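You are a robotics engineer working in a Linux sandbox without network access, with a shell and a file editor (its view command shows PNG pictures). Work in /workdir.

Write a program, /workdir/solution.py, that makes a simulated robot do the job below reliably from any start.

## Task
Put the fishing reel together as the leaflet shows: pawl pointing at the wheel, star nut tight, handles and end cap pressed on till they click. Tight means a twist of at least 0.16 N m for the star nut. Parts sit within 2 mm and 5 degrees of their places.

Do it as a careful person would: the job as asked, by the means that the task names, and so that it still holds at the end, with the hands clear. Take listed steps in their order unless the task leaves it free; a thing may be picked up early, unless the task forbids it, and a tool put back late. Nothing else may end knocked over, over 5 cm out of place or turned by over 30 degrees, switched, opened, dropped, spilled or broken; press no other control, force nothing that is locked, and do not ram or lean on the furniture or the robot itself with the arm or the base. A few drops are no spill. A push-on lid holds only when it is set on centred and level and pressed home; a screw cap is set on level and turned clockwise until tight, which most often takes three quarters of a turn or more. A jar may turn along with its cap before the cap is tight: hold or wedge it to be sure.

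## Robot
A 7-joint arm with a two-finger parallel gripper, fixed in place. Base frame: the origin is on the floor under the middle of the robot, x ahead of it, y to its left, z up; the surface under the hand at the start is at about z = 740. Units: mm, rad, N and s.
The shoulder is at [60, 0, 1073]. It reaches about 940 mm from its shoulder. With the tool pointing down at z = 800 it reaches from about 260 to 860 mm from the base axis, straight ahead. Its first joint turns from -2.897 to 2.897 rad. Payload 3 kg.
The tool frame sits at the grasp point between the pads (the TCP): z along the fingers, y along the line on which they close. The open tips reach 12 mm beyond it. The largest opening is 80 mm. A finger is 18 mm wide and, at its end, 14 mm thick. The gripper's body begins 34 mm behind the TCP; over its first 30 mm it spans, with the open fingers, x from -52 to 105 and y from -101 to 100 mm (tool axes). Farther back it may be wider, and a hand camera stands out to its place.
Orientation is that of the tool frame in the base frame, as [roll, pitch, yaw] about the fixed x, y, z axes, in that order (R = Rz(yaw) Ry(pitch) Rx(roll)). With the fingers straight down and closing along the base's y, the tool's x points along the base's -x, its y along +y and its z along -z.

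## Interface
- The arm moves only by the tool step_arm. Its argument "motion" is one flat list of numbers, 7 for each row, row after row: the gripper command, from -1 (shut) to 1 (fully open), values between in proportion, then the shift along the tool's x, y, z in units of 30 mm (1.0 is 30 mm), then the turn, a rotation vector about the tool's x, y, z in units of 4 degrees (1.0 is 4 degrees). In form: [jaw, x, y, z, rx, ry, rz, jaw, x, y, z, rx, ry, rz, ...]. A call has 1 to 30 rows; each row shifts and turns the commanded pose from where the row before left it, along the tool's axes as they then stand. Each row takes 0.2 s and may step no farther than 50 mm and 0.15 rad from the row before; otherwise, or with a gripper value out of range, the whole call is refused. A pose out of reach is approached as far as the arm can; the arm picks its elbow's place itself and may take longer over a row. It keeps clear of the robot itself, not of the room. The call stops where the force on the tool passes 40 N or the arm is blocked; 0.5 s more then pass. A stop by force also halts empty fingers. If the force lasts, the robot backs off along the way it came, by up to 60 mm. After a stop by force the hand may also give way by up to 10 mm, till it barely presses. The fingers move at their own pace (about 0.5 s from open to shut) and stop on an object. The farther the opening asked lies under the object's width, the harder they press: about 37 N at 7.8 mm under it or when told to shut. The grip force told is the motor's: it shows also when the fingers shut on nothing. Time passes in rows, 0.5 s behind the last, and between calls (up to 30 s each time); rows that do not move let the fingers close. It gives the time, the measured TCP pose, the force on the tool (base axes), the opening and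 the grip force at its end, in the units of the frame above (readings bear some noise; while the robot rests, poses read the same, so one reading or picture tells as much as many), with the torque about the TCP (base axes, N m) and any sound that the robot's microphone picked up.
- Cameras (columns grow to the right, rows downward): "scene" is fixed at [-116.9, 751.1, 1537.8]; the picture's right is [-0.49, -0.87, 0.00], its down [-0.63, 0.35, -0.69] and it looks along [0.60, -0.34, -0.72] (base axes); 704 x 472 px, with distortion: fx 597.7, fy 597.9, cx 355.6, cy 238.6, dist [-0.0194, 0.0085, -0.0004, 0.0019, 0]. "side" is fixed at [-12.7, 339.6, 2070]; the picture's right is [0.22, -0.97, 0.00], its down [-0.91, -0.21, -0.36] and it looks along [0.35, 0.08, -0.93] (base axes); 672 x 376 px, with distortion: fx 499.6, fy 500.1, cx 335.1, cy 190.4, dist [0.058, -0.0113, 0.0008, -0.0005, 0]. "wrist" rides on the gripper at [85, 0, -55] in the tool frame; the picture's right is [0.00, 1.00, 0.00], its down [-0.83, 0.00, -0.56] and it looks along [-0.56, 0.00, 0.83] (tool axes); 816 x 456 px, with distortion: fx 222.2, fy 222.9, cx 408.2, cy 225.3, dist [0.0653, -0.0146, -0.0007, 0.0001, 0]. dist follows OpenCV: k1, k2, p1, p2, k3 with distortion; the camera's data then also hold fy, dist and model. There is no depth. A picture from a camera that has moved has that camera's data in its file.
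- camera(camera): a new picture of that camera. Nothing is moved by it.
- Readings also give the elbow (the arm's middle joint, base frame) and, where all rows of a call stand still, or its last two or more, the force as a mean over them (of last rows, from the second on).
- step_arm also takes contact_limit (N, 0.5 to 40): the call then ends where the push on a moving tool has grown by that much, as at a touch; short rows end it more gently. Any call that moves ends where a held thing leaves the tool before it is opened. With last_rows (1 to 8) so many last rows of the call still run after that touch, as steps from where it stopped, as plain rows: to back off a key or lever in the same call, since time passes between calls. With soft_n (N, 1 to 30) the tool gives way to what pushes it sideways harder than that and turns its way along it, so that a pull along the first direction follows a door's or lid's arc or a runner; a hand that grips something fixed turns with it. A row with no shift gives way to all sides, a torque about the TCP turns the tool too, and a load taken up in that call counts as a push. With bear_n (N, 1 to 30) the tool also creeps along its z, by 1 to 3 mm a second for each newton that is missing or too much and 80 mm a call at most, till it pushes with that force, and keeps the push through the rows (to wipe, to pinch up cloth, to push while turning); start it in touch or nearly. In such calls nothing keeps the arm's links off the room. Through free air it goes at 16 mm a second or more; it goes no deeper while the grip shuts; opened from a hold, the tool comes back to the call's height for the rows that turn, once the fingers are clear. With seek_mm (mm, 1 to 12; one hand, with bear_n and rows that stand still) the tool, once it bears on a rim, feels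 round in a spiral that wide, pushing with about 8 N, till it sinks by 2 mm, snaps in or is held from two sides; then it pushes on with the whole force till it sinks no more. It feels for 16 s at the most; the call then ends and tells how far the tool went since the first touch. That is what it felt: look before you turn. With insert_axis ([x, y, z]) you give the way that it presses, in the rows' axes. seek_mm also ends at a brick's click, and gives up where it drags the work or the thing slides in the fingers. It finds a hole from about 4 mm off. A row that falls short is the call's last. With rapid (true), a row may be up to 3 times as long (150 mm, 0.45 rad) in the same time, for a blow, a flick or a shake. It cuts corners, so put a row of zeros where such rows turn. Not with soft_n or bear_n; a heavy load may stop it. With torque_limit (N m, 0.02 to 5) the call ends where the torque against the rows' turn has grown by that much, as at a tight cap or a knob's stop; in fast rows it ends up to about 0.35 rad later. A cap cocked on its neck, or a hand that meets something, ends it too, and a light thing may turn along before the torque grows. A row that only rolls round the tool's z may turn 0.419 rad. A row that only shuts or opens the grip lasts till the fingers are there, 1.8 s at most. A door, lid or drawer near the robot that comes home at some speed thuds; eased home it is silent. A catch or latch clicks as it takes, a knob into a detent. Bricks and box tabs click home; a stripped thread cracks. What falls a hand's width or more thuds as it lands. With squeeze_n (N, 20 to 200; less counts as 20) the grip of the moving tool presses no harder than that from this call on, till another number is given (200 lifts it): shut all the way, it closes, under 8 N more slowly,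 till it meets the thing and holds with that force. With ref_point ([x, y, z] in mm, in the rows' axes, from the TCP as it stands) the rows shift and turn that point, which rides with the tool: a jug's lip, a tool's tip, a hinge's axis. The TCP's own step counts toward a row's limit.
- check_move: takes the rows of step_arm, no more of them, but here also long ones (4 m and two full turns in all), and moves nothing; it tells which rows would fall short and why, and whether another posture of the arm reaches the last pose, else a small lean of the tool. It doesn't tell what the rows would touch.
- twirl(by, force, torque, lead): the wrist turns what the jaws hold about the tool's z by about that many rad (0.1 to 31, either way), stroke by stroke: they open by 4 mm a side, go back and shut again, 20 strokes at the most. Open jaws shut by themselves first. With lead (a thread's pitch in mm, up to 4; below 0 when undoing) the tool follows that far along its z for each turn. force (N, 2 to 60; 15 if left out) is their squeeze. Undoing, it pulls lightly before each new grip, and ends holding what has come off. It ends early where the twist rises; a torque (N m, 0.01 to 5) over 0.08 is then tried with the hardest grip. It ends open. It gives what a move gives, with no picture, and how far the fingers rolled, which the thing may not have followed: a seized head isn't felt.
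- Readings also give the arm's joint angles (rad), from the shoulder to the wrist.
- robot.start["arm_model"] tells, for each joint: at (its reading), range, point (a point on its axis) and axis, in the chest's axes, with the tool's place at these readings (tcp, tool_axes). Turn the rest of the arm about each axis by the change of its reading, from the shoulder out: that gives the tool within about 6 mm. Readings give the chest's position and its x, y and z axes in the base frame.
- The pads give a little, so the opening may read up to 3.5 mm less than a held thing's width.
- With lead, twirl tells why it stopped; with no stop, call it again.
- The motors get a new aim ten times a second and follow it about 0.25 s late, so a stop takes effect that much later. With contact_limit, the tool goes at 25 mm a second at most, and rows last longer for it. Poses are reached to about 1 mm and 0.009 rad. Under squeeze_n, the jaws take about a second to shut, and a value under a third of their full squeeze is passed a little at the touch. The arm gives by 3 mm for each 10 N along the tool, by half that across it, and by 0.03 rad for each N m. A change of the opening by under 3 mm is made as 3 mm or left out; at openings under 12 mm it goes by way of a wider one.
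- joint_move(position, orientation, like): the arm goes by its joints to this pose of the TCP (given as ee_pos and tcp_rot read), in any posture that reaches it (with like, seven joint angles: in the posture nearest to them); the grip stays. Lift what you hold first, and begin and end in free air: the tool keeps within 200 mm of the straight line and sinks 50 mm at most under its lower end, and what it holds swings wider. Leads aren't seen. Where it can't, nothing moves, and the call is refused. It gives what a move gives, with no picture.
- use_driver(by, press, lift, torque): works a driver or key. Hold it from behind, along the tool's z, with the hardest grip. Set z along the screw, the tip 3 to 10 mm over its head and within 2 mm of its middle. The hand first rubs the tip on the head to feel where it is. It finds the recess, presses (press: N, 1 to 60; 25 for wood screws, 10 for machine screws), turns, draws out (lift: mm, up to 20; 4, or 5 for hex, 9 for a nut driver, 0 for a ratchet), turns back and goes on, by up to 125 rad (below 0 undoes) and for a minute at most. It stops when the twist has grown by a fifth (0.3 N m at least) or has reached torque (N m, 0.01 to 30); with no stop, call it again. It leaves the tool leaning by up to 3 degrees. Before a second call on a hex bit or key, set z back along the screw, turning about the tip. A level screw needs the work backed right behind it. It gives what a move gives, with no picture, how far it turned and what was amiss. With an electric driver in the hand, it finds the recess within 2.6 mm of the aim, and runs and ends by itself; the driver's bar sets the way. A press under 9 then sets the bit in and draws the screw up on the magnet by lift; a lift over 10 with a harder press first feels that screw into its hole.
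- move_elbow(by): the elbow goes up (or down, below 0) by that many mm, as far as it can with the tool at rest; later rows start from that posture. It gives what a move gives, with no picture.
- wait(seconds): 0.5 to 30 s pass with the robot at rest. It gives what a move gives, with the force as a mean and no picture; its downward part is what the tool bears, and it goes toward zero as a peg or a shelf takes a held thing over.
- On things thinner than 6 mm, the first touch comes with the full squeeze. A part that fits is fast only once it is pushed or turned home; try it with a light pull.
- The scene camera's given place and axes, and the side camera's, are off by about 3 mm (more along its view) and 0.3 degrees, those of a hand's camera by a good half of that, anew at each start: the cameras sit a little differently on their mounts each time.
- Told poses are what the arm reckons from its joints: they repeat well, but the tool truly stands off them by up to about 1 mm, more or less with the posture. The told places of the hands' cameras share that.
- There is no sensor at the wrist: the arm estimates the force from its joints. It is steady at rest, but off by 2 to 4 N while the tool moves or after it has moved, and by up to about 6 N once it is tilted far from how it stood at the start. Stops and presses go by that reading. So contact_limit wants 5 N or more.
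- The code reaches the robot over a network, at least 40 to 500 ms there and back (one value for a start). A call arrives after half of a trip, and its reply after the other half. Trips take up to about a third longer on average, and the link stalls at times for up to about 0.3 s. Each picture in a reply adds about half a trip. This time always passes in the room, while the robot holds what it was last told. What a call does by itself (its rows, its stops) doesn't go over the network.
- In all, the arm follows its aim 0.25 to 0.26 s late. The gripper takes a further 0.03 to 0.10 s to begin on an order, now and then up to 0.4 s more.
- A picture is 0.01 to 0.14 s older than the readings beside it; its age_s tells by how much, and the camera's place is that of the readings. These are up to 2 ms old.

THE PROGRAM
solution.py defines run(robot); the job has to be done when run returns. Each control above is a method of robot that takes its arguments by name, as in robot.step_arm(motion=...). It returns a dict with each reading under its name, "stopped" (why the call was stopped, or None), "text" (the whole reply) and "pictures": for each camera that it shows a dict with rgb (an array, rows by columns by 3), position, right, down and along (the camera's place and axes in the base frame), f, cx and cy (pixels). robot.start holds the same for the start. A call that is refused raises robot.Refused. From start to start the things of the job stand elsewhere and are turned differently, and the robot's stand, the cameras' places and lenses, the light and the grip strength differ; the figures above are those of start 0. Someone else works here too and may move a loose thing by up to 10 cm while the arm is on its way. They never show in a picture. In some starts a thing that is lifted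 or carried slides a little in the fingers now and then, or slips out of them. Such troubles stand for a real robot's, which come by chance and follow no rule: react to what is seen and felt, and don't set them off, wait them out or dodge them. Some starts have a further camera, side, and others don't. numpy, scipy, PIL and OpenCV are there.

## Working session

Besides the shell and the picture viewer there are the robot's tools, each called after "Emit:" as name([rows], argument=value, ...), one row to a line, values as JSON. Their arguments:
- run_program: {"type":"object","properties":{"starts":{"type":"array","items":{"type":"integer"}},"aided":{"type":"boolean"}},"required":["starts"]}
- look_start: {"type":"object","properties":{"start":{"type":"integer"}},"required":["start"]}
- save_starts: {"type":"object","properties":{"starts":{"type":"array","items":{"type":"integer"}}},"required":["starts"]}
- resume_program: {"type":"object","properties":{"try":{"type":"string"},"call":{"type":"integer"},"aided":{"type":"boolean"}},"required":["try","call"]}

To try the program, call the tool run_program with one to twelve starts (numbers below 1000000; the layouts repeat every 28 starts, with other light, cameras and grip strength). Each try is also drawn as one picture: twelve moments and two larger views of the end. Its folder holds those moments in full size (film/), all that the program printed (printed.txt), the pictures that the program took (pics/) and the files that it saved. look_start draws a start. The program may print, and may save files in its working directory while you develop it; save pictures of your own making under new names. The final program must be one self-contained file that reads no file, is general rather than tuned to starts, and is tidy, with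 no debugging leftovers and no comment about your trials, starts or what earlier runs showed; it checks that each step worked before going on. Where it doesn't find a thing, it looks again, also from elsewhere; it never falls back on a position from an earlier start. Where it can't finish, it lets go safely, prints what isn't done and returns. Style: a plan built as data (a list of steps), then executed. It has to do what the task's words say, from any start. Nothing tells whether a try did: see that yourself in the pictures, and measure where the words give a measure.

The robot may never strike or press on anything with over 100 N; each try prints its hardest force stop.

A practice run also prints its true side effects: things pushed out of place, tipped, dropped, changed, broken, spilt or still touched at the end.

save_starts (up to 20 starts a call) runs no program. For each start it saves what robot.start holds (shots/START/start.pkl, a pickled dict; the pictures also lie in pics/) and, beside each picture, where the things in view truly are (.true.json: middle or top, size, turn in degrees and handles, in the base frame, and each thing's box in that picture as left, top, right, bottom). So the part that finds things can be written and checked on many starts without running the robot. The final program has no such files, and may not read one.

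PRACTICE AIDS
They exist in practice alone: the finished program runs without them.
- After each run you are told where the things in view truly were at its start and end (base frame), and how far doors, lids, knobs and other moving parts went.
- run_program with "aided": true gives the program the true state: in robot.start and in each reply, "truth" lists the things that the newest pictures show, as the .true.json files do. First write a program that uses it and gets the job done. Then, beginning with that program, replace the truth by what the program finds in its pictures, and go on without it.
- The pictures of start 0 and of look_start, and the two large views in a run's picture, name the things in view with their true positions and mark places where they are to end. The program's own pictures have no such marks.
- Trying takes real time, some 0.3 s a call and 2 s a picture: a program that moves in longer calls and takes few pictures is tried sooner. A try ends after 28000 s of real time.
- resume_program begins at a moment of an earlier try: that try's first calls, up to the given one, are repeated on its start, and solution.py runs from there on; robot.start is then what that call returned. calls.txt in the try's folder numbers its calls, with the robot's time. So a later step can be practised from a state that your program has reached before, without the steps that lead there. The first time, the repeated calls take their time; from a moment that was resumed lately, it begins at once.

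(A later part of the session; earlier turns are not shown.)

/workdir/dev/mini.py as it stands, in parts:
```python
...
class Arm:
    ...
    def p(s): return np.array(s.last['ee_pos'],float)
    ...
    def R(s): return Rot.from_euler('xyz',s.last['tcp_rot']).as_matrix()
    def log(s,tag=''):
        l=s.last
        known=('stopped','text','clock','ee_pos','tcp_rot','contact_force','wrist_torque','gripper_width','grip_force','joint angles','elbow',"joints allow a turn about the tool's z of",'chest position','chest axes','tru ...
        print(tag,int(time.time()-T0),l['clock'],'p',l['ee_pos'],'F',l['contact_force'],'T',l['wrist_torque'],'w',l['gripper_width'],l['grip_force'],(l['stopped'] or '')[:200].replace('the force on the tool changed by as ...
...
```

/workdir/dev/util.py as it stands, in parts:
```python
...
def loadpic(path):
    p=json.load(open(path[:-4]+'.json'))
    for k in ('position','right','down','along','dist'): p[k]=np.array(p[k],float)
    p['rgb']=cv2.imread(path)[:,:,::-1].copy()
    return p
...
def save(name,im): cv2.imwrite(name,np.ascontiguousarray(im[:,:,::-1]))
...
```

View /workdir/viz/a.png

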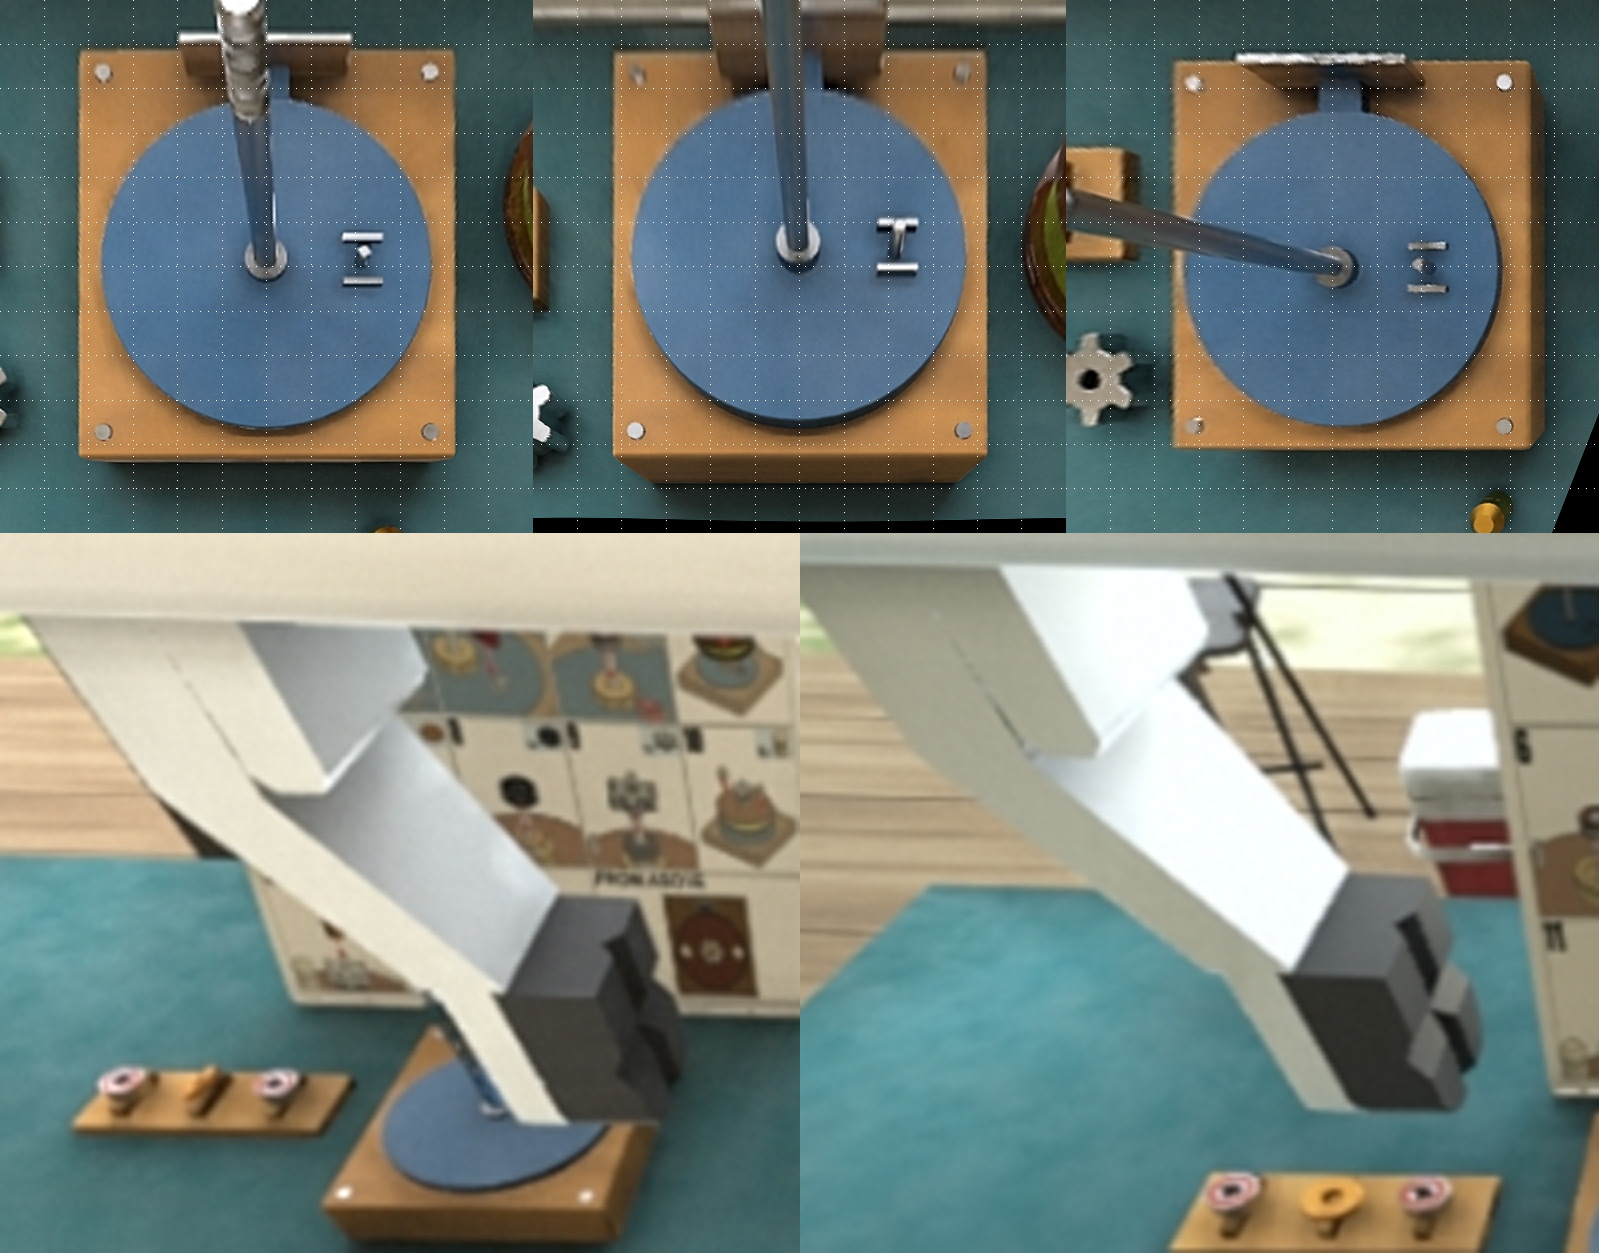

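```bash
mkdir -p /workdir/src; cd /workdir; cat > src/a_head.py <<'E'
"""Puts the fishing reel together as its leaflet shows.

Every thing has a small solid model. The models serve to find and measure the things in the
pictures of the hand's camera, and to keep the hand clear of them. Lengths are in mm, angles in
degrees. A thing's pose is a 4 x 4 matrix; a pose of the tool is [x, y, z, yaw, tilt].
"""
import itertools
from dataclasses import dataclass

import cv2
import numpy as np
from scipy.ndimage import maximum_filter
from scipy.spatial import ConvexHull
from scipy.spatial.transform import Rotation

UP = np.array([0.0, 0.0, 1.0])


class Setback(Exception):
    """An attempt went wrong; the step can be tried again."""


# ---------------------------------------------------------------- geometry

def frame(place=(0, 0, 0), yaw=0.0, pitch=0.0):
    pose = np.eye(4)
    pose[:3, :3] = Rotation.from_euler('ZY', [yaw, pitch], degrees=True).as_matrix()
    pose[:3, 3] = place
    return pose


def tool_frame(pose):
    """Fingers down and the camera on the -x side at yaw 0; a tilt above 0 lowers the camera."""
    return frame(pose[:3], pose[3], -pose[4]) @ np.diag([-1.0, 1.0, -1.0, 1.0])


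def apply(pose, points):
    return np.asarray(points, float) @ pose[:3, :3].T + pose[:3, 3]


def heading(vector):
    return np.degrees(np.arctan2(vector[1], vector[0]))


def bearing_to(yaw):
    return np.array([np.cos(np.radians(yaw)), np.sin(np.radians(yaw)), 0.0])


def lean_of(pose):
    return np.degrees(np.arccos(np.clip(pose[2, 2], -1, 1)))


def wrap(angle, period=360.0):
    return (angle + period / 2) % period - period / 2


def unit(vectors):
    return vectors / (np.linalg.norm(vectors, axis=-1, keepdims=True) + 1e-9)


def circle(radius, count=20, at=(0, 0)):
    turn = np.arange(count) * 2 * np.pi / count
    return np.c_[np.cos(turn), np.sin(turn)] * radius + at


def rectangle(x0, x1, y0, y1):
    return np.array([[x0, y0], [x1, y0], [x1, y1], [x0, y1]], float)


def level(outline, z):
    return np.c_[outline, np.full(len(outline), float(z))]


def lattice(x0, x1, y0, y1, step):
    xs, ys = (np.linspace(a, b, int(round((b - a) / step)) + 1) for a, b in ((x0, x1), (y0, y1)))
    return np.stack(np.meshgrid(xs, ys, indexing='ij'), -1)


class Shape:
    """Convex solids, the edges that show in a picture, and points of known colour."""

    def __init__(self, spacing=1.2):
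        self.spacing = spacing
        self.solids, self.drums, self.paints = [], [], []
        self.points, self.tangents, self.skin = np.zeros((3, 0, 3))

    def line(self, start, end):
        start, end = np.asarray(start, float), np.asarray(end, float)
        count = max(1, int(round(np.linalg.norm(end - start) / self.spacing)))
        points = start + np.outer((np.arange(count) + 0.5) / count, end - start)
        self.points = np.r_[self.points, points]
        self.tangents = np.r_[self.tangents, np.tile(unit(end - start), (count, 1))]
        return self

    def loop(self, corners):
        for start, end in zip(corners, np.roll(corners, -1, 0)):
            self.line(start, end)
        return self

    def rings(self, z, *radii, at=(0, 0)):
        for radius in radii:
            spokes = level(circle(1, max(10, int(2 * np.pi * radius / self.spacing))), 0)
            self.points = np.r_[self.points, spokes * radius + [*at, z]]
            self.tangents = np.r_[self.tangents, np.cross(UP, spokes)]
        return self

    def solid(self, corners):
        corners = np.asarray(corners, float)
        planes = np.unique(ConvexHull(corners).equations.round(4), axis=0)
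        middle = corners.mean(0)
        self.solids.append((planes, middle, np.linalg.norm(corners - middle, axis=1).max()))
        low, high = corners.min(0), corners.max(0)
        grid = np.stack(np.meshgrid(*(np.linspace(a, b, int((b - a) / 10) + 2) for a, b in zip(low, high))), -1)
        grid = grid.reshape(-1, 3)
        depth = (grid @ planes[:, :3].T + planes[:, 3]).max(1)
        self.skin = np.r_[self.skin, corners, grid[(depth < 0.1) & (depth > -7)]]
        return self

    def block(self, outline, bottom, top):
        return self.solid(np.r_[level(outline, bottom), level(outline, top)])

    def drum(self, radius, bottom, top, at=(0, 0), top_radius=None, outlined=True):
        count = 32 if radius > 40 else 16
        if outlined and top_radius is None:
            self.drums.append((np.array([*at, 0.0]), radius, bottom, top))
        return self.solid(np.r_[level(circle(radius, count, at), bottom),
                                level(circle(top_radius or radius, count, at), top)])

    def paint(self, colour, points):
        self.paints.append((colour, np.asarray(points, float)))
        return self

    def edges(self, pose, eye):
        """Edge points and their directions in the room, with the outlines of the drums seen from eye."""
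        points, tangents = [self.points], [self.tangents]
        local_eye = apply(np.linalg.inv(pose), eye)
        for centre, radius, bottom, top in self.drums:
            towards = (local_eye - centre) * [1, 1, 0]
            cosine = radius / (np.linalg.norm(towards) + 1e-9)
            if cosine < 0.9:
                heights = np.arange(bottom + self.spacing / 2, top, self.spacing)
                for side in (-1, 1):
                    spoke = cosine * unit(towards) + side * np.sqrt(1 - cosine ** 2) * np.cross(UP, unit(towards))
                    points.append(centre + radius * spoke + np.outer(heights, UP))
                    tangents.append(np.tile(UP, (len(heights), 1)))
        return apply(pose, np.concatenate(points)), np.concatenate(tangents) @ pose[:3, :3].T

    def entry(self, pose, eye, points, shrink=0.4):
        """How far along each ray from eye (0) to a point (1) the shape begins; infinite where it is missed."""
        inverse = np.linalg.inv(pose)
        rays = (points - eye) @ inverse[:3, :3].T
        eye = apply(inverse, eye) + 0 * rays
        directions = unit(rays)
        first = np.full(len(rays), np.inf)
        for planes, middle, radius in self.solids:
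            near = np.linalg.norm(np.cross(middle - eye, directions), axis=1) < radius
            rate = rays[near] @ planes[:, :3].T
            rate[np.abs(rate) < 1e-9] = 1e-9
            meet = -(eye[near] @ planes[:, :3].T + planes[:, 3] + shrink) / rate
            enter = np.where(rate < 0, meet, -np.inf).max(1, initial=0.0)
            leave = np.where(rate > 0, meet, np.inf).min(1, initial=np.inf)
            first[near] = np.minimum(first[near], np.where(enter < leave, enter, np.inf))
        return first

    def gap(self, pose, points, most=40.0):
        """The distance from the shape to the nearest of the points, a little short at its corners."""
        local = apply(np.linalg.inv(pose), points)
        for planes, middle, radius in self.solids:
            near = local[((local - middle) ** 2).sum(1) < (radius + max(most, 0)) ** 2]
            if len(near):
                most = min(most, (near @ planes[:, :3].T + planes[:, 3]).max(1).min())
        return most


@dataclass(eq=False)
class Thing:
    shape: Shape
    pose: np.ndarray

    @property
    def place(self):
        return self.pose[:3, 3]

    @property
    def yaw(self):
        return heading(self.pose[:3, 0])

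E
cat > src/c_vision.py <<'E'

# ---------------------------------------------------------------- pictures

class View:
    """A picture with its camera, and the things that are known to stand in its way."""

    def __init__(self, picture, screens=(), shift=(0, 0, 0)):
        self.axes = np.array([picture['right'], picture['down'], picture['along']], float)
        self.eye = np.array(picture['position'], float) + shift
        self.focal = np.array([picture['f'], picture.get('fy', picture['f'])])
        self.middle = np.array([picture['cx'], picture['cy']])
        self.distortion = picture.get('dist', [0] * 5)
        self.screens = list(screens)
        image = cv2.GaussianBlur(np.asarray(picture['rgb'], np.float32), (0, 0), 0.6)
        self.size = np.array(image.shape[1::-1])
        across, down = (cv2.Scharr(image, cv2.CV_32F, *way) / 32 for way in ((1, 0), (0, 1)))
        self.slopes = np.dstack([(a * b).mean(2) for a, b in ((across, across), (across, down), (down, down))])
        self.light = cv2.GaussianBlur(image.mean(2), (0, 0), 2.5) + 40
        red, green, blue = np.moveaxis(np.log(image + 8), 2, 0)
        self.tones = np.dstack([red - green, blue - green, green])
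        self.table_tone = np.zeros(3)

    def project(self, points):
        local = (points - self.eye) @ self.axes.T
        depth = np.maximum(local[..., 2], 1e-3)
        x, y = np.clip(local[..., 0] / depth, -2, 2), np.clip(local[..., 1] / depth, -2, 2)
        k1, k2, p1, p2, k3 = self.distortion
        r2 = np.minimum(x * x + y * y, 5.0)
        scale = 1 + r2 * (k1 + r2 * (k2 + r2 * k3))
        bent = np.stack([x * scale + 2 * p1 * x * y + p2 * (r2 + 2 * x * x),
                         y * scale + p1 * (r2 + 2 * y * y) + 2 * p2 * x * y], -1)
        return bent * self.focal + self.middle

    def sees(self, points, screens=()):
        pixels = self.project(points)
        seen = ((pixels > 3) & (pixels < self.size - 4)).all(1) & ((points - self.eye) @ self.axes[2] > 10)
        for thing in (*self.screens, *screens):
            seen[seen] = thing.shape.entry(thing.pose, self.eye, points[seen]) >= 1
        return seen

    @staticmethod
    def sample(image, pixels):
        """Reads an image at a 2-D array of pixel positions."""
        return cv2.remap(image, pixels.astype(np.float32), None, cv2.INTER_LINEAR, borderMode=cv2.BORDER_REPLICATE)

    def balance(self, table_points):
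        """Takes the table's colour, to which all other colours are referred."""
        points = table_points[self.sees(table_points)]
        if len(points) > 20:
            self.table_tone = np.median(self.sample(self.tones, self.project(points)[None])[0], axis=0)

    def likeness(self, colour, points):
        """From 0 to 1: how like the colour the picture is at a 2-D array of points."""
        mean, spread = np.array(colour)
        tones = self.sample(self.tones, self.project(points)) - self.table_tone
        return np.exp(-0.5 * (((tones - mean) / spread) ** 2).sum(-1))

    def contrast(self, pixels, normals):
        """The strength of edges across the normals, in grey values per pixel, and the same from 0 to 1."""
        xx, xy, yy = np.moveaxis(self.sample(self.slopes, pixels), -1, 0)
        nx, ny = normals[..., 0], normals[..., 1]
        power = np.maximum(xx * nx * nx + 2 * xy * nx * ny + yy * ny * ny, 0)
        strength = np.sqrt(power)
        aligned = power / (xx + yy + 1e-6)
        return strength, aligned ** 2 * strength / (strength + 0.03 * self.sample(self.light, pixels))

    def trace(self, thing, screens=()):
        """The thing's visible edge points: in the room, in the picture, their normals there, and px per mm."""
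        points, tangents = thing.shape.edges(thing.pose, self.eye)
        seen = self.sees(points, (thing, *screens))
        points, tangents = points[seen], tangents[seen]
        pixels = self.project(points)
        motion = np.stack([self.project(points + 0.1 * axis) - pixels for axis in np.eye(3)], -1) / 0.1
        along = unit(np.einsum('nij,nj->ni', motion, tangents))
        return points, pixels, np.c_[-along[:, 1], along[:, 0]], motion


def search(shape, poses, shifts, views, screens=()):
    """Tries every pose with every shift and gives the thing whose edges lie best in the views."""
    best_score, best_pose = -1.0, poses[0]
    for pose in poses:
        total, count = np.zeros(len(shifts)), 8.0
        for view in views:
            points, pixels, normals, motion = view.trace(Thing(shape, pose), screens)
            if len(points):
                total += view.contrast(pixels + np.einsum('nij,sj->sni', motion, shifts), normals)[1].sum(1)
                count += len(points)
        if total.max() / count > best_score:
            best_score, best_pose = total.max() / count, frame(shifts[total.argmax()]) @ pose
    return Thing(shape, best_pose)


def nearest_edges(view, pixels, normals, reach):
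    """For each point, how far along its normal the likeliest edge lies (px), and how clear that edge is."""
    steps = np.arange(-reach - 0.5, reach + 0.6, 0.25)
    strength, clearness = view.contrast(pixels[:, None] + steps[:, None] * normals[:, None], normals[:, None])
    strength = cv2.GaussianBlur(strength, (7, 1), 1.5)
    before, here, after = strength[:, :-2], strength[:, 1:-1], strength[:, 2:]
    merit = clearness[:, 1:-1] * ((here > before) & (here >= after))
    rows = np.arange(len(pixels))
    best = (merit * np.sqrt(here) * np.exp(-(steps[1:-1] / reach) ** 2)).argmax(1)
    a, b, c = before[rows, best], here[rows, best], after[rows, best]
    return steps[best + 1] + 0.125 * np.clip((c - a) / (2 * b - a - c + 1e-6), -1, 1), merit[rows, best]


def fit(thing, views, slack, screens=(), axes=np.eye(3), reaches=(3, 3, 2, 1.5, 1.25, 1.25)):
    """Moves the thing onto its edges in the views. slack tells how far it may be off along and about
    the axes. Gives the fitted thing and the share of its edges that were found."""
    scale = np.r_[slack[:3], np.radians(slack[3:])]
    state, pose, support = np.zeros(6), thing.pose, 0.0
    for reach in reaches:
        matrix, pull, found, count = np.eye(6), -state, 0.0, 8.0
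        for view in views:
            points, pixels, normals, motion = view.trace(Thing(thing.shape, pose), screens)
            if len(points):
                offsets, clearness = nearest_edges(view, pixels, normals, reach)
                rates = np.einsum('ni,nij->nj', normals, motion)
                rates = np.c_[rates @ axes, np.cross(points - pose[:3, 3], rates) @ axes] * scale
                weights = 3 * clearness ** 2 / (1 + (offsets / (0.35 * reach)) ** 2)
                matrix += rates.T @ (rates * weights[:, None])
                pull = pull + rates.T @ (weights * offsets)
                found += ((clearness > 0.35) & (np.abs(offsets) < 0.8)).sum()
                count += len(points)
        state = state + np.linalg.solve(matrix, pull)
        pose = thing.pose.copy()
        pose[:3, 3] += axes @ (state * scale)[:3]
        pose[:3, :3] = Rotation.from_rotvec(axes @ (state * scale)[3:]).as_matrix() @ pose[:3, :3]
        support = found / count
    return Thing(thing.shape, pose), support


def colour_match(thing, views, screens=()):
    """From 0 to 1: how well the thing's worst-matching colour agrees with the views."""
    matches = []
    for colour, points in thing.shape.paints:
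        points = apply(thing.pose, points)
        seen = [(view, points[view.sees(points, screens)]) for view in views]
        values = [view.likeness(colour, spots[None])[0] for view, spots in seen if len(spots)]
        matches.append(np.concatenate(values).mean() if values else 0.0)
    return min(matches)

E
cat > src/b_models.py <<'E'

# ---------------------------------------------------------------- models

# Colours as (mean, spread) of [log red/green, log blue/green, log green], less the table's.
BRASS = (0.60, -0.80, 0.25), (0.16, 0.28, 0.60)
BLACK = (0.35, 0.00, -0.45), (0.12, 0.10, 0.40)
RED = (1.30, -0.12, -0.30), (0.30, 0.14, 0.50)
STEEL = (0.38, -0.05, 0.35), (0.11, 0.13, 0.50)
CREAM = (0.37, -0.07, 0.70), (0.10, 0.12, 0.35)
LEATHER = (0.68, -0.60, 0.35), (0.10, 0.14, 0.30)
SEAL = (0.85, -0.06, 0.05), (0.30, 0.12, 0.50)
VARNISH = (0.85, -0.42, -0.20), (0.20, 0.20, 0.40)
WOOD = (0.66, -0.47, 0.00), (0.10, 0.12, 0.35)
BLUE = (0.07, 0.19, 0.00), (0.13, 0.07, 0.30)
PAPER = (0.42, -0.16, 0.20), (0.12, 0.14, 0.60)

SPINDLE_TOP = 140.0
PAWL_PIN = np.array([0.0, -42.0, 46.0])
HANDLE_PIN = np.array([53.5, 0.0, 47.0])


def disc_shape(radius, height, colour, paint_radius, rings=(6.1,), plain_wall=True):
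    shape = Shape().drum(radius, 0, height, outlined=plain_wall).rings(height, radius, *rings)
    if plain_wall:
        shape.rings(0, radius)
    return shape.paint(colour, level(circle(paint_radius), height))


def pawl_shape():
    outline = np.r_[[point for point in circle(7, 24) if point[0] < 2.5], [[20, 0]]]
    outline = outline[ConvexHull(outline).vertices]
    shape = Shape().block(outline, 0, 12).loop(level(outline, 12)).loop(level(outline, 0)).rings(12, 4.1)
    shape.drums.append((np.zeros(3), 7, 0, 12))
    return shape.paint(RED, [[x, y, 12] for x, y in ((6, 0), (7, 2), (7, -2), (9, 0), (11, 0), (13, 0))])


def nut_shape():
    shape, outline = Shape().drum(15.7, 0, 13, outlined=False).rings(13, 5.3), []
    lobe = [(15.1, -4.5), (22.6, -3.6), (24, -1.6), (24, 1.6), (22.6, 3.6), (15.1, 4.5), (14.4, 6.3), (12.7, 9.3)]
    for yaw in range(0, 360, 60):
        corners = apply(frame(yaw=yaw), level(lobe, 13))
        shape.block(corners[:6, :2], 0, 13)
        outline.extend(corners)
    return shape.loop(np.array(outline)).paint(STEEL, level(circle(10.5), 13))


def spool_shape():
    shape = Shape(2.5).drum(70, 0, 31, outlined=False).drum(21, 31, 47, outlined=False)
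    shape.rings(31, 70).rings(47, 21, 13.7)
    shape.spacing = 1.2
    for side in (-1, 1):
        at = side * HANDLE_PIN[:2]
        shape.drum(2.8, 31, HANDLE_PIN[2], at).rings(HANDLE_PIN[2], 2.6, at=at).rings(31, 2.8, at=at)
    return shape.paint(VARNISH, level(np.r_[circle(38), circle(62)], 31))


def handle_shape():
    shape = Shape().drum(11, 0, 20).drum(11.5, 20, 28).drum(11.5, 28, 31, top_radius=8)
    shape.rings(0, 11, 3.5).rings(28, 11.5).rings(31, 8)
    return shape.paint(CREAM, np.outer(np.linspace(8, 24, 7), UP))


def cap_shape():
    shape = Shape().drum(9, 0, 13).drum(9, 13, 18, top_radius=5.2).rings(0, 9).rings(13, 9).rings(18, 5.2)
    return shape.paint(BRASS, level(np.r_[circle(3, 6), circle(1, 3)], 17))


def base_shape():
    """The origin is on the table under the spindle; x points to the foot at the back."""
    board = rectangle(-84, 96, -84, 84)
    shape = Shape(3).block(board, 0, 28).loop(level(board, 28)).drum(71, 28, 36, outlined=False).rings(36, 71)
    shape.block(rectangle(88, 92, -36, 36), 28, 46).block(rectangle(70, 90, -10, 10), 28, 36)
    shape.spacing = 1.2
    shape.drum(9, 36, 40, outlined=False).rings(40, 9).drum(5, 40, SPINDLE_TOP).rings(SPINDLE_TOP, 4.2)
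    shape.drum(2.6, 36, PAWL_PIN[2], PAWL_PIN[:2], outlined=False)
    for side in (-1, 1):
        guide = rectangle(10 * side - 1.3, 10 * side + 1.3, -50.5, -33.5)
        shape.block(guide, 36, 39).loop(level(guide, 39))
    wood = [(x, y) for x in (-76, -60, 60, 76) for y in (-62, 62)] + [(-78, 0), (0, 78), (0, -78)]
    return shape.paint(BLUE, level(circle(58), 36)).paint(WOOD, level(wood, 28))


def rack_shape():
    board = rectangle(-30, 30, -80, 80)
    shape = Shape(3).block(board, 0, 5).loop(level(board, 5))
    for y in (-50, 0, 50):
        shape.block(rectangle(-25, 25, y - 3.5, y + 3.5), 5, 15)
    return shape.paint(WOOD, level([(x, y) for x in (-20, 0, 20) for y in (-73, -25, 25, 73)], 5))


def leaflet_shape():
    """The origin is the middle of the lower edge; the sheet leans back along x."""
    sheet = np.array([[0, -210, 3], [0, 210, 3], [112, 210, 265], [112, -210, 265]], float)
    shape = Shape(6).solid(np.r_[sheet, sheet + [8, 0, 0]]).block(rectangle(0, 190, -210, 210), 0, 4).loop(sheet)
    margin = [sheet[0] + u * (sheet[1] - sheet[0]) + v * (sheet[3] - sheet[0])
              for u in np.linspace(0.03, 0.97, 15) for v in (0.05, 0.15)]
    return shape.paint(PAPER, margin)


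def hand_shape(opening):
    """The gripper, its camera and the wrist, in the tool's axes."""
    shape = Shape()
    for side in (-1, 1):
        tip = [(x, y, z) for x in (-9, 9) for y in (0, 14) for z in (-6, 12)]
        shank = [(x, y, z) for x in (-10.5, 10.5) for y, z in ((7, -6), (15, -3), (26, -24), (27, -34), (3, -34))]
        for corners in (tip, shank):
            shape.solid((np.array(corners, float) + [0, opening / 2, 0]) * [1, side, 1])
    shape.solid(np.r_[level(rectangle(-22, 22, -101, 101), -34), level(rectangle(-32, 32, -102, 102), -62),
                      level(rectangle(-32, 32, -102, 102), -100)])
    return shape


def body_shape():
    """What rides on the hand outside the camera's view."""
    shape = Shape().block(rectangle(-54, -28, -45, 45), -90, -38).drum(62, -265, -100, outlined=False)
    camera = [(x, y, z) for y in (-45, 45) for x, z in ((95, -49), (106, -60), (90, -95), (70, -64))]
    return shape.solid(camera).block(rectangle(30, 90, -30, 30), -125, -75)


def pad_shape(opening):
    """The edges of the two dark pads, on which the hand's camera is calibrated."""
    shape = Shape(0.8)
    for side in (-1, 1):
        def corner(x, y, z):
            return np.array([x, side * (opening / 2 + y), z])
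        shape.line(corner(9, 7.6, -5), corner(9, 7.6, 11)).line(corner(-8, 7.6, -6), corner(8, 7.6, -6))
        shape.line(corner(9, 1, 12), corner(9, 12, 12))
    return shape


BASE, RACK, LEAFLET, BODY = base_shape(), rack_shape(), leaflet_shape(), body_shape()
WHEEL = disc_shape(18.2, 10, BRASS, 12)
BEARING = disc_shape(13, 8, SEAL, 10, (11.3, 8.5, 6.1), plain_wall=False)
WASHER = disc_shape(15, 4, LEATHER, 10.5, (5.9,), plain_wall=False)
COLLAR = disc_shape(17, 9, BLACK, 11.5)
PAWL, NUT, SPOOL, HANDLE, CAP = pawl_shape(), nut_shape(), spool_shape(), handle_shape(), cap_shape()

E
cat > dev/lib.py <<'E'
import sys,glob; sys.path.insert(0,'/workdir/dev')
from util import loadpic,save,start,truth,tri,onplane,ortho
import json,pickle,time
exec(''.join(open(f).read() for f in sorted(glob.glob('/workdir/src/*.py'))))
np.set_printoptions(precision=2,suppress=True,linewidth=160)
def toolof(p):
    """tool frame from a wrist picture's told camera"""
    A=np.array([p['right'],p['down'],p['along']]); 
    C=np.array([[0,1,0],[-np.cos(CA),0,-np.sin(CA)],[-np.sin(CA),0,np.cos(CA)]])
    T=np.eye(4); T[:3,:3]=A.T@C; T[:3,3]=np.array(p['position'])-T[:3,:3]@[85,0,-55]; return T
CA=np.arctan2(.5619,.8272)
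def draw(p,view,things,screens=(),k=4,pad=14,size=None):
    px=[view.trace(t,screens)[1] for t in things]; allp=np.concatenate(px)
    if not len(allp): allp=view.project(things[0].place[None])
    c=(allp.min(0)+allp.max(0))/2; h=(allp.max(0)-allp.min(0)).max()/2+pad
    size=size or int(2*h*k); k=size/(2*h)
    M=np.array([[-k,0,size/2+k*c[0]],[0,-k,size/2+k*c[1]]])
    im=cv2.warpAffine(p['rgb'],M,(size,size),flags=cv2.INTER_CUBIC)
    for q in allp@M[:,:2].T+M[:,2]: cv2.circle(im,(int(q[0]*16),int(q[1]*16)),18,(255,0,255),-1,cv2.LINE_AA,4)
    return im
def sheet(ims,cols,name='viz/a.png'):
    ims=list(ims)
    while len(ims)%cols: ims.append(ims[0]*0)
    save('/workdir/'+name,np.vstack([np.hstack(ims[i:i+cols]) for i in range(0,len(ims),cols)]))
E
cat > dev/t5.py <<'E'
exec(open('/workdir/dev/lib.py').read())
for s in (0,1,2,24): 
    st=start(s); p=st['pictures']['wrist']; R=Rotation.from_euler('xyz',st['tcp_rot']).as_matrix()
    print(st['chest position'],R.T@(np.array(p['position'])-st['ee_pos']),np.array([p['right'],p['down'],p['along']])@R, np.round(p['along'],5), st['arm_model']['joints'][1] if 'joints' in st['arm_model'] else st['arm_model'].keys())
ims=[];out=[]
for s in range(40):
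    st=start(s); p=st['pictures']['wrist']; T=np.eye(4); T[:3,:3]=Rotation.from_euler('xyz',st['tcp_rot']).as_matrix(); T[:3,3]=st['ee_pos']
    v=View(p); sh=pad_shape(st['gripper_width'])
    g=np.stack(np.meshgrid(*[np.arange(-5,5.1,.5)]*3),-1).reshape(-1,3)
    t=search(sh,[T],g,[v]); t,q=fit(t,[v],(3,3,3,.01,.01,.01))
    out.append([*(T[:3,:3].T@(t.place-T[:3,3])),q])
    if s<4: ims.append(draw(p,v,[t],size=800)[300:500])
out=np.array(out); print(out[:12],out.mean(0),out.std(0)); sheet(ims,2)
E
python3 dev/t5.py
```

```text
[-0.0, 0.1, 1072.8] [ 85.6   0.  -54.5] [[-0.    1.   -0.  ]
 [-0.83 -0.   -0.56]
 [-0.56  0.    0.83]] [ 0.56  0.   -0.83] dict_keys(['at', 'range', 'point', 'axis', 'slides', 'tcp', 'tool_axes'])
[0.1, 0.1, 1073.1] [ 85.1    0.88 -54.6 ] [[-0.    1.   -0.  ]
 [-0.83 -0.   -0.56]
 [-0.56  0.    0.83]] [ 0.56  0.   -0.83] dict_keys(['at', 'range', 'point', 'axis', 'slides', 'tcp', 'tool_axes'])
[0.1, 0.1, 1073.1] [ 84.6    0.04 -54.9 ] [[-0.    1.   -0.  ]
 [-0.83 -0.   -0.56]
 [-0.56 -0.    0.83]] [ 0.56 -0.   -0.83] dict_keys(['at', 'range', 'point', 'axis', 'slides', 'tcp', 'tool_axes'])
[0.1, -0.0, 1072.8] [ 84.88   0.25 -54.44] [[ 0.    1.    0.  ]
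 [-0.83  0.   -0.56]
 [-0.56  0.    0.83]] [ 0.57  0.   -0.82] dict_keys(['at', 'range', 'point', 'axis', 'slides', 'tcp', 'tool_axes'])
[[ 3.24  1.09  2.32  0.51]
 [-0.24  2.2   4.25  0.64]
 [ 0.39 -0.76  1.93  0.6 ]
 [ 0.73  2.02  1.89  0.61]
 [ 2.92 -0.2   1.71  0.65]
 [ 2.34  0.7  -2.04  0.6 ]
 [ 2.47  1.85  2.09  0.59]
 [ 1.1   1.58  0.24  0.6 ]
 [ 4.58 -0.15 -2.15  0.66]
 [ 5.23 -1.84  1.61  0.58]
 [ 3.13 -0.86 -2.22  0.62]
 [ 2.04  3.16  1.79  0.65]] [ 2.43  0.2  -0.15  0.61] [1.67 1.38 1.93 0.04]
```

View /workdir/viz/a.png

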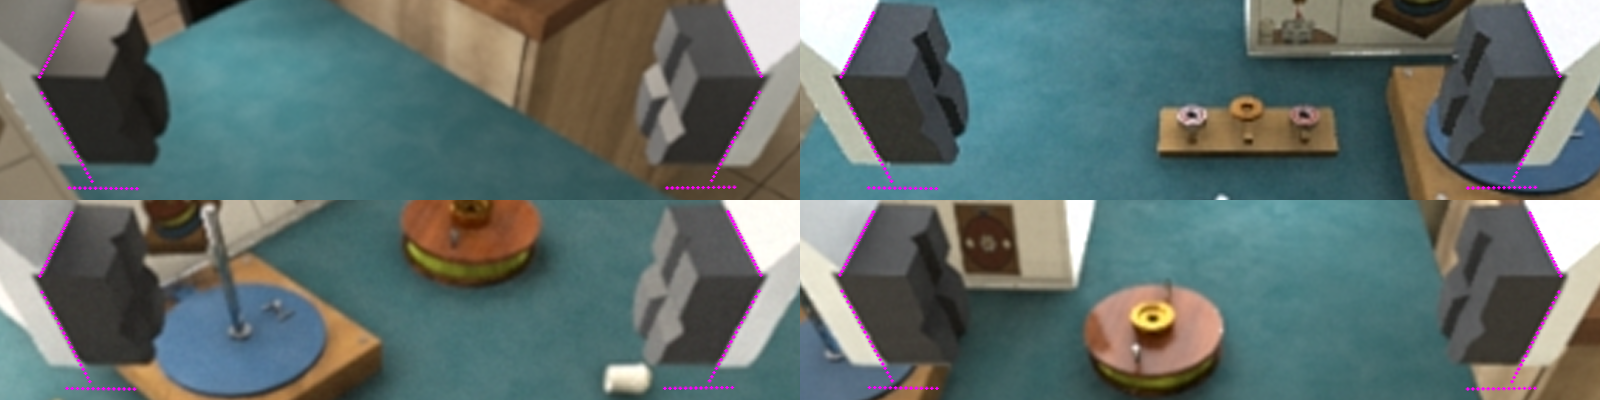

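```bash
cd /workdir; cat > dev/t5.py <<'E'
exec(open('/workdir/dev/lib.py').read())
def pads(opening,g):
    yb,zt,zp,yb2,xf=g
    shape = Shape(0.8); groups=[]
    for side in (-1, 1):
        c=lambda x,y,z: np.array([x, side*(opening/2+y), z])
        for k,(a,b) in enumerate(((c(8.8,yb,zt+1.5),c(8.8,yb,zp-1)),(c(-7.5,yb2,zt),c(7.5,yb2,zt)),(c(8.8,2,zp),c(8.8,11,zp)),(c(xf,2.5,zt),c(xf,7,zt)))):
            n=len(shape.points); shape.line(a,b); groups+= [k]*(len(shape.points)-n)
    return shape,np.array(groups)
data=[]
for s in range(40):
    st=start(s); p=st['pictures']['wrist']; T=np.eye(4); T[:3,:3]=Rotation.from_euler('xyz',st['tcp_rot']).as_matrix(); T[:3,3]=st['ee_pos']
    data.append((p,View(p),T,st['gripper_width']))
g=np.array([8.2,-7.5,7.5,8.2,-8.8])
G=np.stack(np.meshgrid(*[np.arange(-5,5.1,.7)]*3),-1).reshape(-1,3); cur={}
for it in range(5):
    out=[];res=[];A=[];B=[];ims=[]
    for i,(p,v,T,w) in enumerate(data):
        sh,gr=pads(80,g)
        t=search(sh,[T],G,[v]); t,q=fit(t,[v],(5,5,5,.01,.01,.01))
        d=T[:3,:3].T@(t.place-T[:3,3]); out.append([*d,q,w])
        pts,px,n,m=v.trace(t); off,cl=nearest_edges(v,px,n,2); edge=px+n*off[:,None]
        # residual of the measured edge against the model with no offset
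        def model(gg): return v.project(apply(T,pads(80,gg)[0].points))
        p0=model(g); r=((edge-p0)*n).sum(1); J=np.array([((model(g+1e-3*e)-p0)*n).sum(1)/1e-3 for e in np.eye(5)]).T
        ok=(cl>.4)&(abs(off)<1.2); A.append(J[ok]);B.append(r[ok]); res.append([np.median(np.abs(off[gr==k])) for k in range(4)])
        if i<4: ims.append(draw(p,v,[t],size=800)[300:500])
    out=np.array(out); print(g,out.mean(0),out.std(0),np.mean(res,0))
    g=g+np.linalg.lstsq(np.concatenate(A),np.concatenate(B),rcond=None)[0]
sheet(ims,2)
E
python3 dev/t5.py
```

```text
[ 8.2 -7.5  7.5  8.2 -8.8] [ 1.77  0.09  1.83  0.6  79.99] [1.73 1.21 1.98 0.04 0.07] [0.25 0.1  2.06 1.92]Traceback (most recent call last):
  File "/workdir/dev/t5.py", line 25, in <module>
    p0=model(g); r=((edge-p0)*n).sum(1); J=np.array([((model(g+1e-3*e)-p0)*n).sum(1)/1e-3 for e in np.eye(5)]).T
                     ~~~~^~~
ValueError: operands could not be broadcast together with shapes (146,2) (252,2) 
```

View /workdir/viz/a.png

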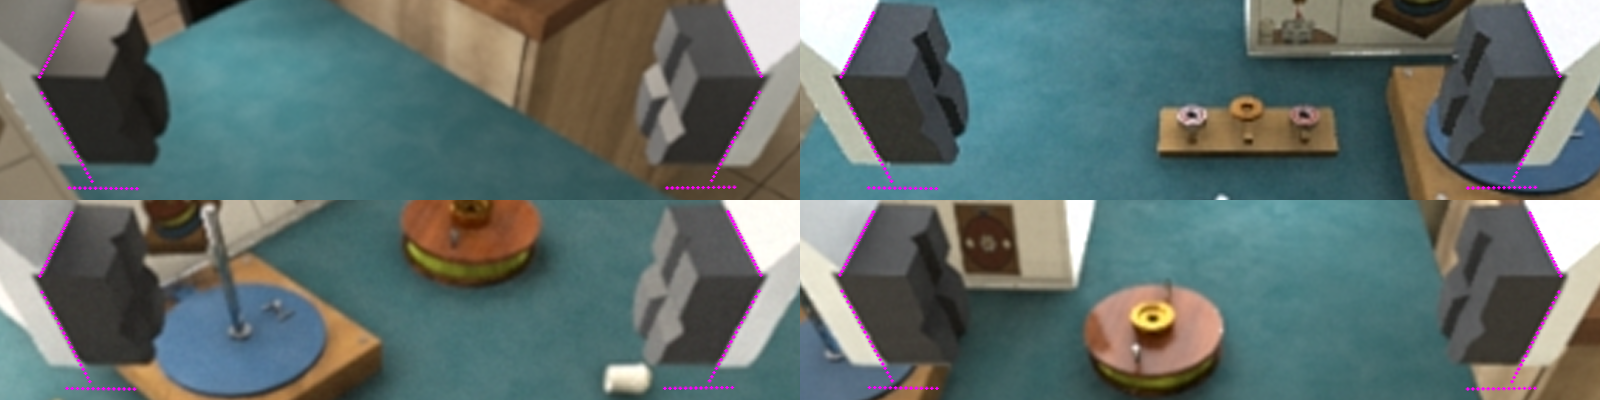

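```bash
cd /workdir; cat > dev/t6.py <<'E'
exec(open('/workdir/dev/lib.py').read())
ims=[]
ys=np.arange(35,72,.06); zs=np.arange(-36,16,.06)
acc=0
for s in range(40):
    st=start(s); p=st['pictures']['wrist']; T=np.eye(4); T[:3,:3]=Rotation.from_euler('xyz',st['tcp_rot']).as_matrix(); T[:3,3]=st['ee_pos']
    v=View(p)
    for side in (1,-1):
        X=np.stack([np.full((len(zs),len(ys)),8.8),side*ys[None]+0*zs[:,None],zs[:,None]+0*ys[None]],-1)
        im=v.sample(p['rgb'],v.project(apply(T,X))); acc=acc+im/80.
    if s==7: one=im
out=[acc.astype(np.uint8),one]
for im in out:
    for y in range(35,72,5): im[::6,int((y-35)/.06)]=(255,0,0) if y%10==0 else (255,255,0)
    for z in range(-35,16,5): im[int((z+36)/.06),::6]=(255,0,0) if z%10==0 else (255,255,0)
sheet(out,2)
E
python3 dev/t6.py
```

```text
(no output)
```

View /workdir/viz/a.png

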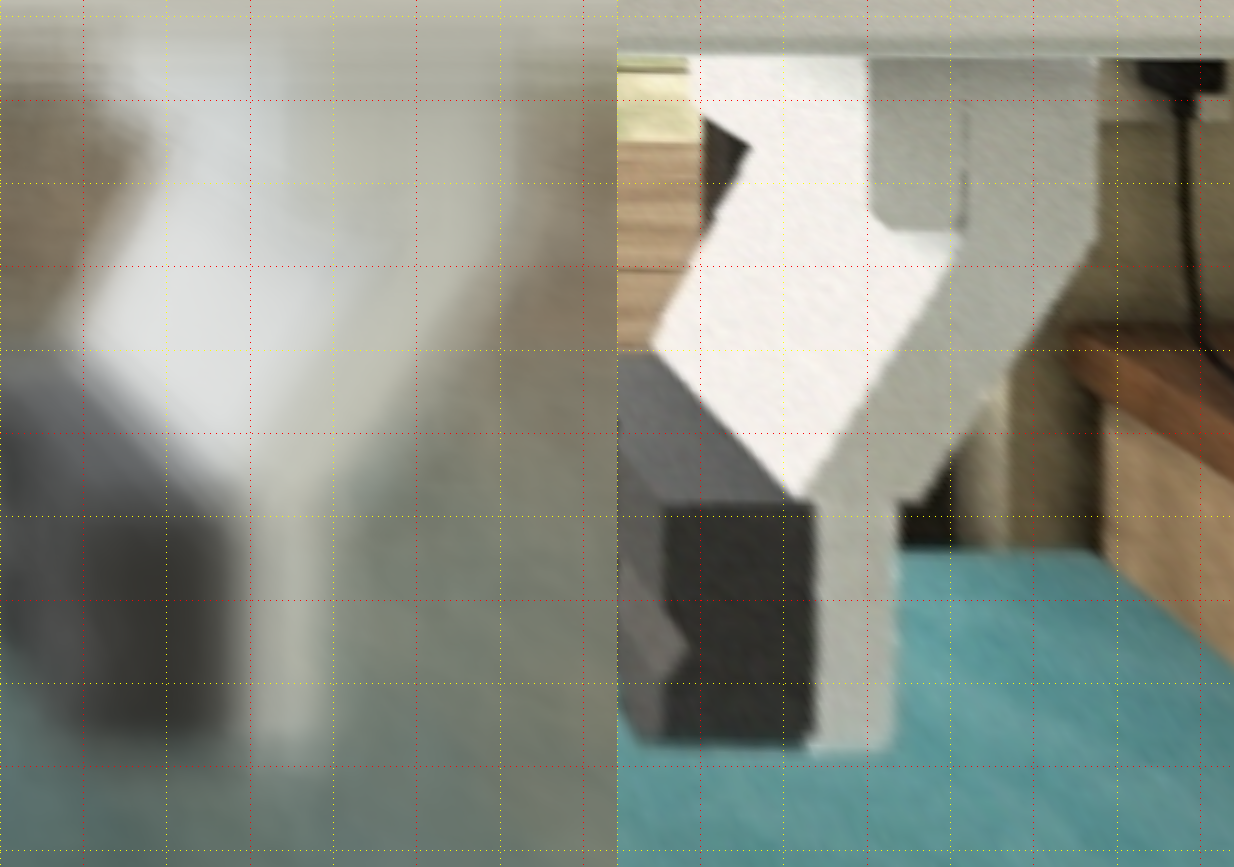

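```bash
cd /workdir; cat > dev/t5.py <<'E'
exec(open('/workdir/dev/lib.py').read())
def pads(opening,g):
    yb,zt,zp,yb2,yo=g
    shape = Shape(0.8); groups=[]
    for side in (-1, 1):
        c=lambda x,y,z: np.array([x, side*(opening/2+y), z])
        for k,(a,b,n) in enumerate(((c(8.8,yb,-4),c(8.8,yb,7.5),14),(c(-7,yb2,zt),c(7,yb2,zt),14),(c(8.8,1,zp),c(8.8,8,zp),8),(c(8.8,1.5,zt),c(8.8,7.5,zt),8),(c(8.8,yo,-3.5),c(8.8,yo,7.5),10))):
            shape.spacing=np.linalg.norm(a-b)/n; shape.line(a,b); groups+= [k]*n
    return shape,np.array(groups)
data=[]
for s in range(40):
    st=start(s); p=st['pictures']['wrist']; T=np.eye(4); T[:3,:3]=Rotation.from_euler('xyz',st['tcp_rot']).as_matrix(); T[:3,3]=st['ee_pos']
    data.append((p,View(p),T,st['gripper_width']))
g=np.array([9.2,-5.5,9,8.5,14])
G=np.stack(np.meshgrid(*[np.arange(-5.6,5.7,.7)]*3),-1).reshape(-1,3); cur={}
for it in range(5):
    out=[];res=[];A=[];B=[];ims=[]
    for i,(p,v,T,w) in enumerate(data):
        sh,gr=pads(80,g)
        t=search(sh,[T],G,[v]); t,q=fit(t,[v],(5,5,5,.01,.01,.01))
        d=T[:3,:3].T@(t.place-T[:3,3]); out.append([*d,q,w])
        pts,px,n,m=v.trace(t); off,cl=nearest_edges(v,px,n,2); edge=px+n*off[:,None]
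        def model(gg): return v.project(apply(T,pads(80,gg)[0].points))
        p0=model(g); r=((edge-p0)*n).sum(1); J=np.array([((model(g+1e-3*e)-p0)*n).sum(1)/1e-3 for e in np.eye(5)]).T
        ok=(cl>.4)&(abs(off)<1.2); A.append(J[ok]);B.append(r[ok]); res.append([np.median(np.abs(off[gr==k])) for k in range(5)])
        if i<4: ims.append(draw(p,v,[t],size=800)[300:500])
    out=np.array(out); print(g,out.mean(0),out.std(0),np.mean(res,0))
    g=g+np.linalg.lstsq(np.concatenate(A),np.concatenate(B),rcond=None)[0]
print(out[27]); sheet(ims,2)
E
python3 dev/t5.py
```

```text
[ 9.2 -5.5  9.   8.5 14. ] [ 0.39  0.06  0.11  0.86 79.99] [1.76 1.22 1.99 0.05 0.07] [0.12 0.15 0.28 0.64 0.34]
[ 9.43 -5.41  9.47  8.48 14.39] [ 0.01  0.07  0.04  0.89 79.99] [1.76 1.22 1.99 0.04 0.07] [0.11 0.14 0.28 0.23 0.2 ]
[ 9.43 -5.48  9.48  8.41 14.39] [ 0.02  0.07  0.05  0.89 79.99] [1.76 1.22 1.99 0.04 0.07] [0.11 0.14 0.29 0.25 0.2 ]
[ 9.43 -5.47  9.51  8.42 14.39] [ 0.01  0.07  0.04  0.89 79.99] [1.76 1.22 1.99 0.04 0.07] [0.11 0.14 0.31 0.24 0.2 ]
[ 9.43 -5.47  9.51  8.42 14.39] [ 0.01  0.07  0.04  0.89 79.99] [1.76 1.22 1.99 0.04 0.07] [0.11 0.14 0.31 0.25 0.2 ]
[ 1.03 -0.    0.24  0.91 80.  ]
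```

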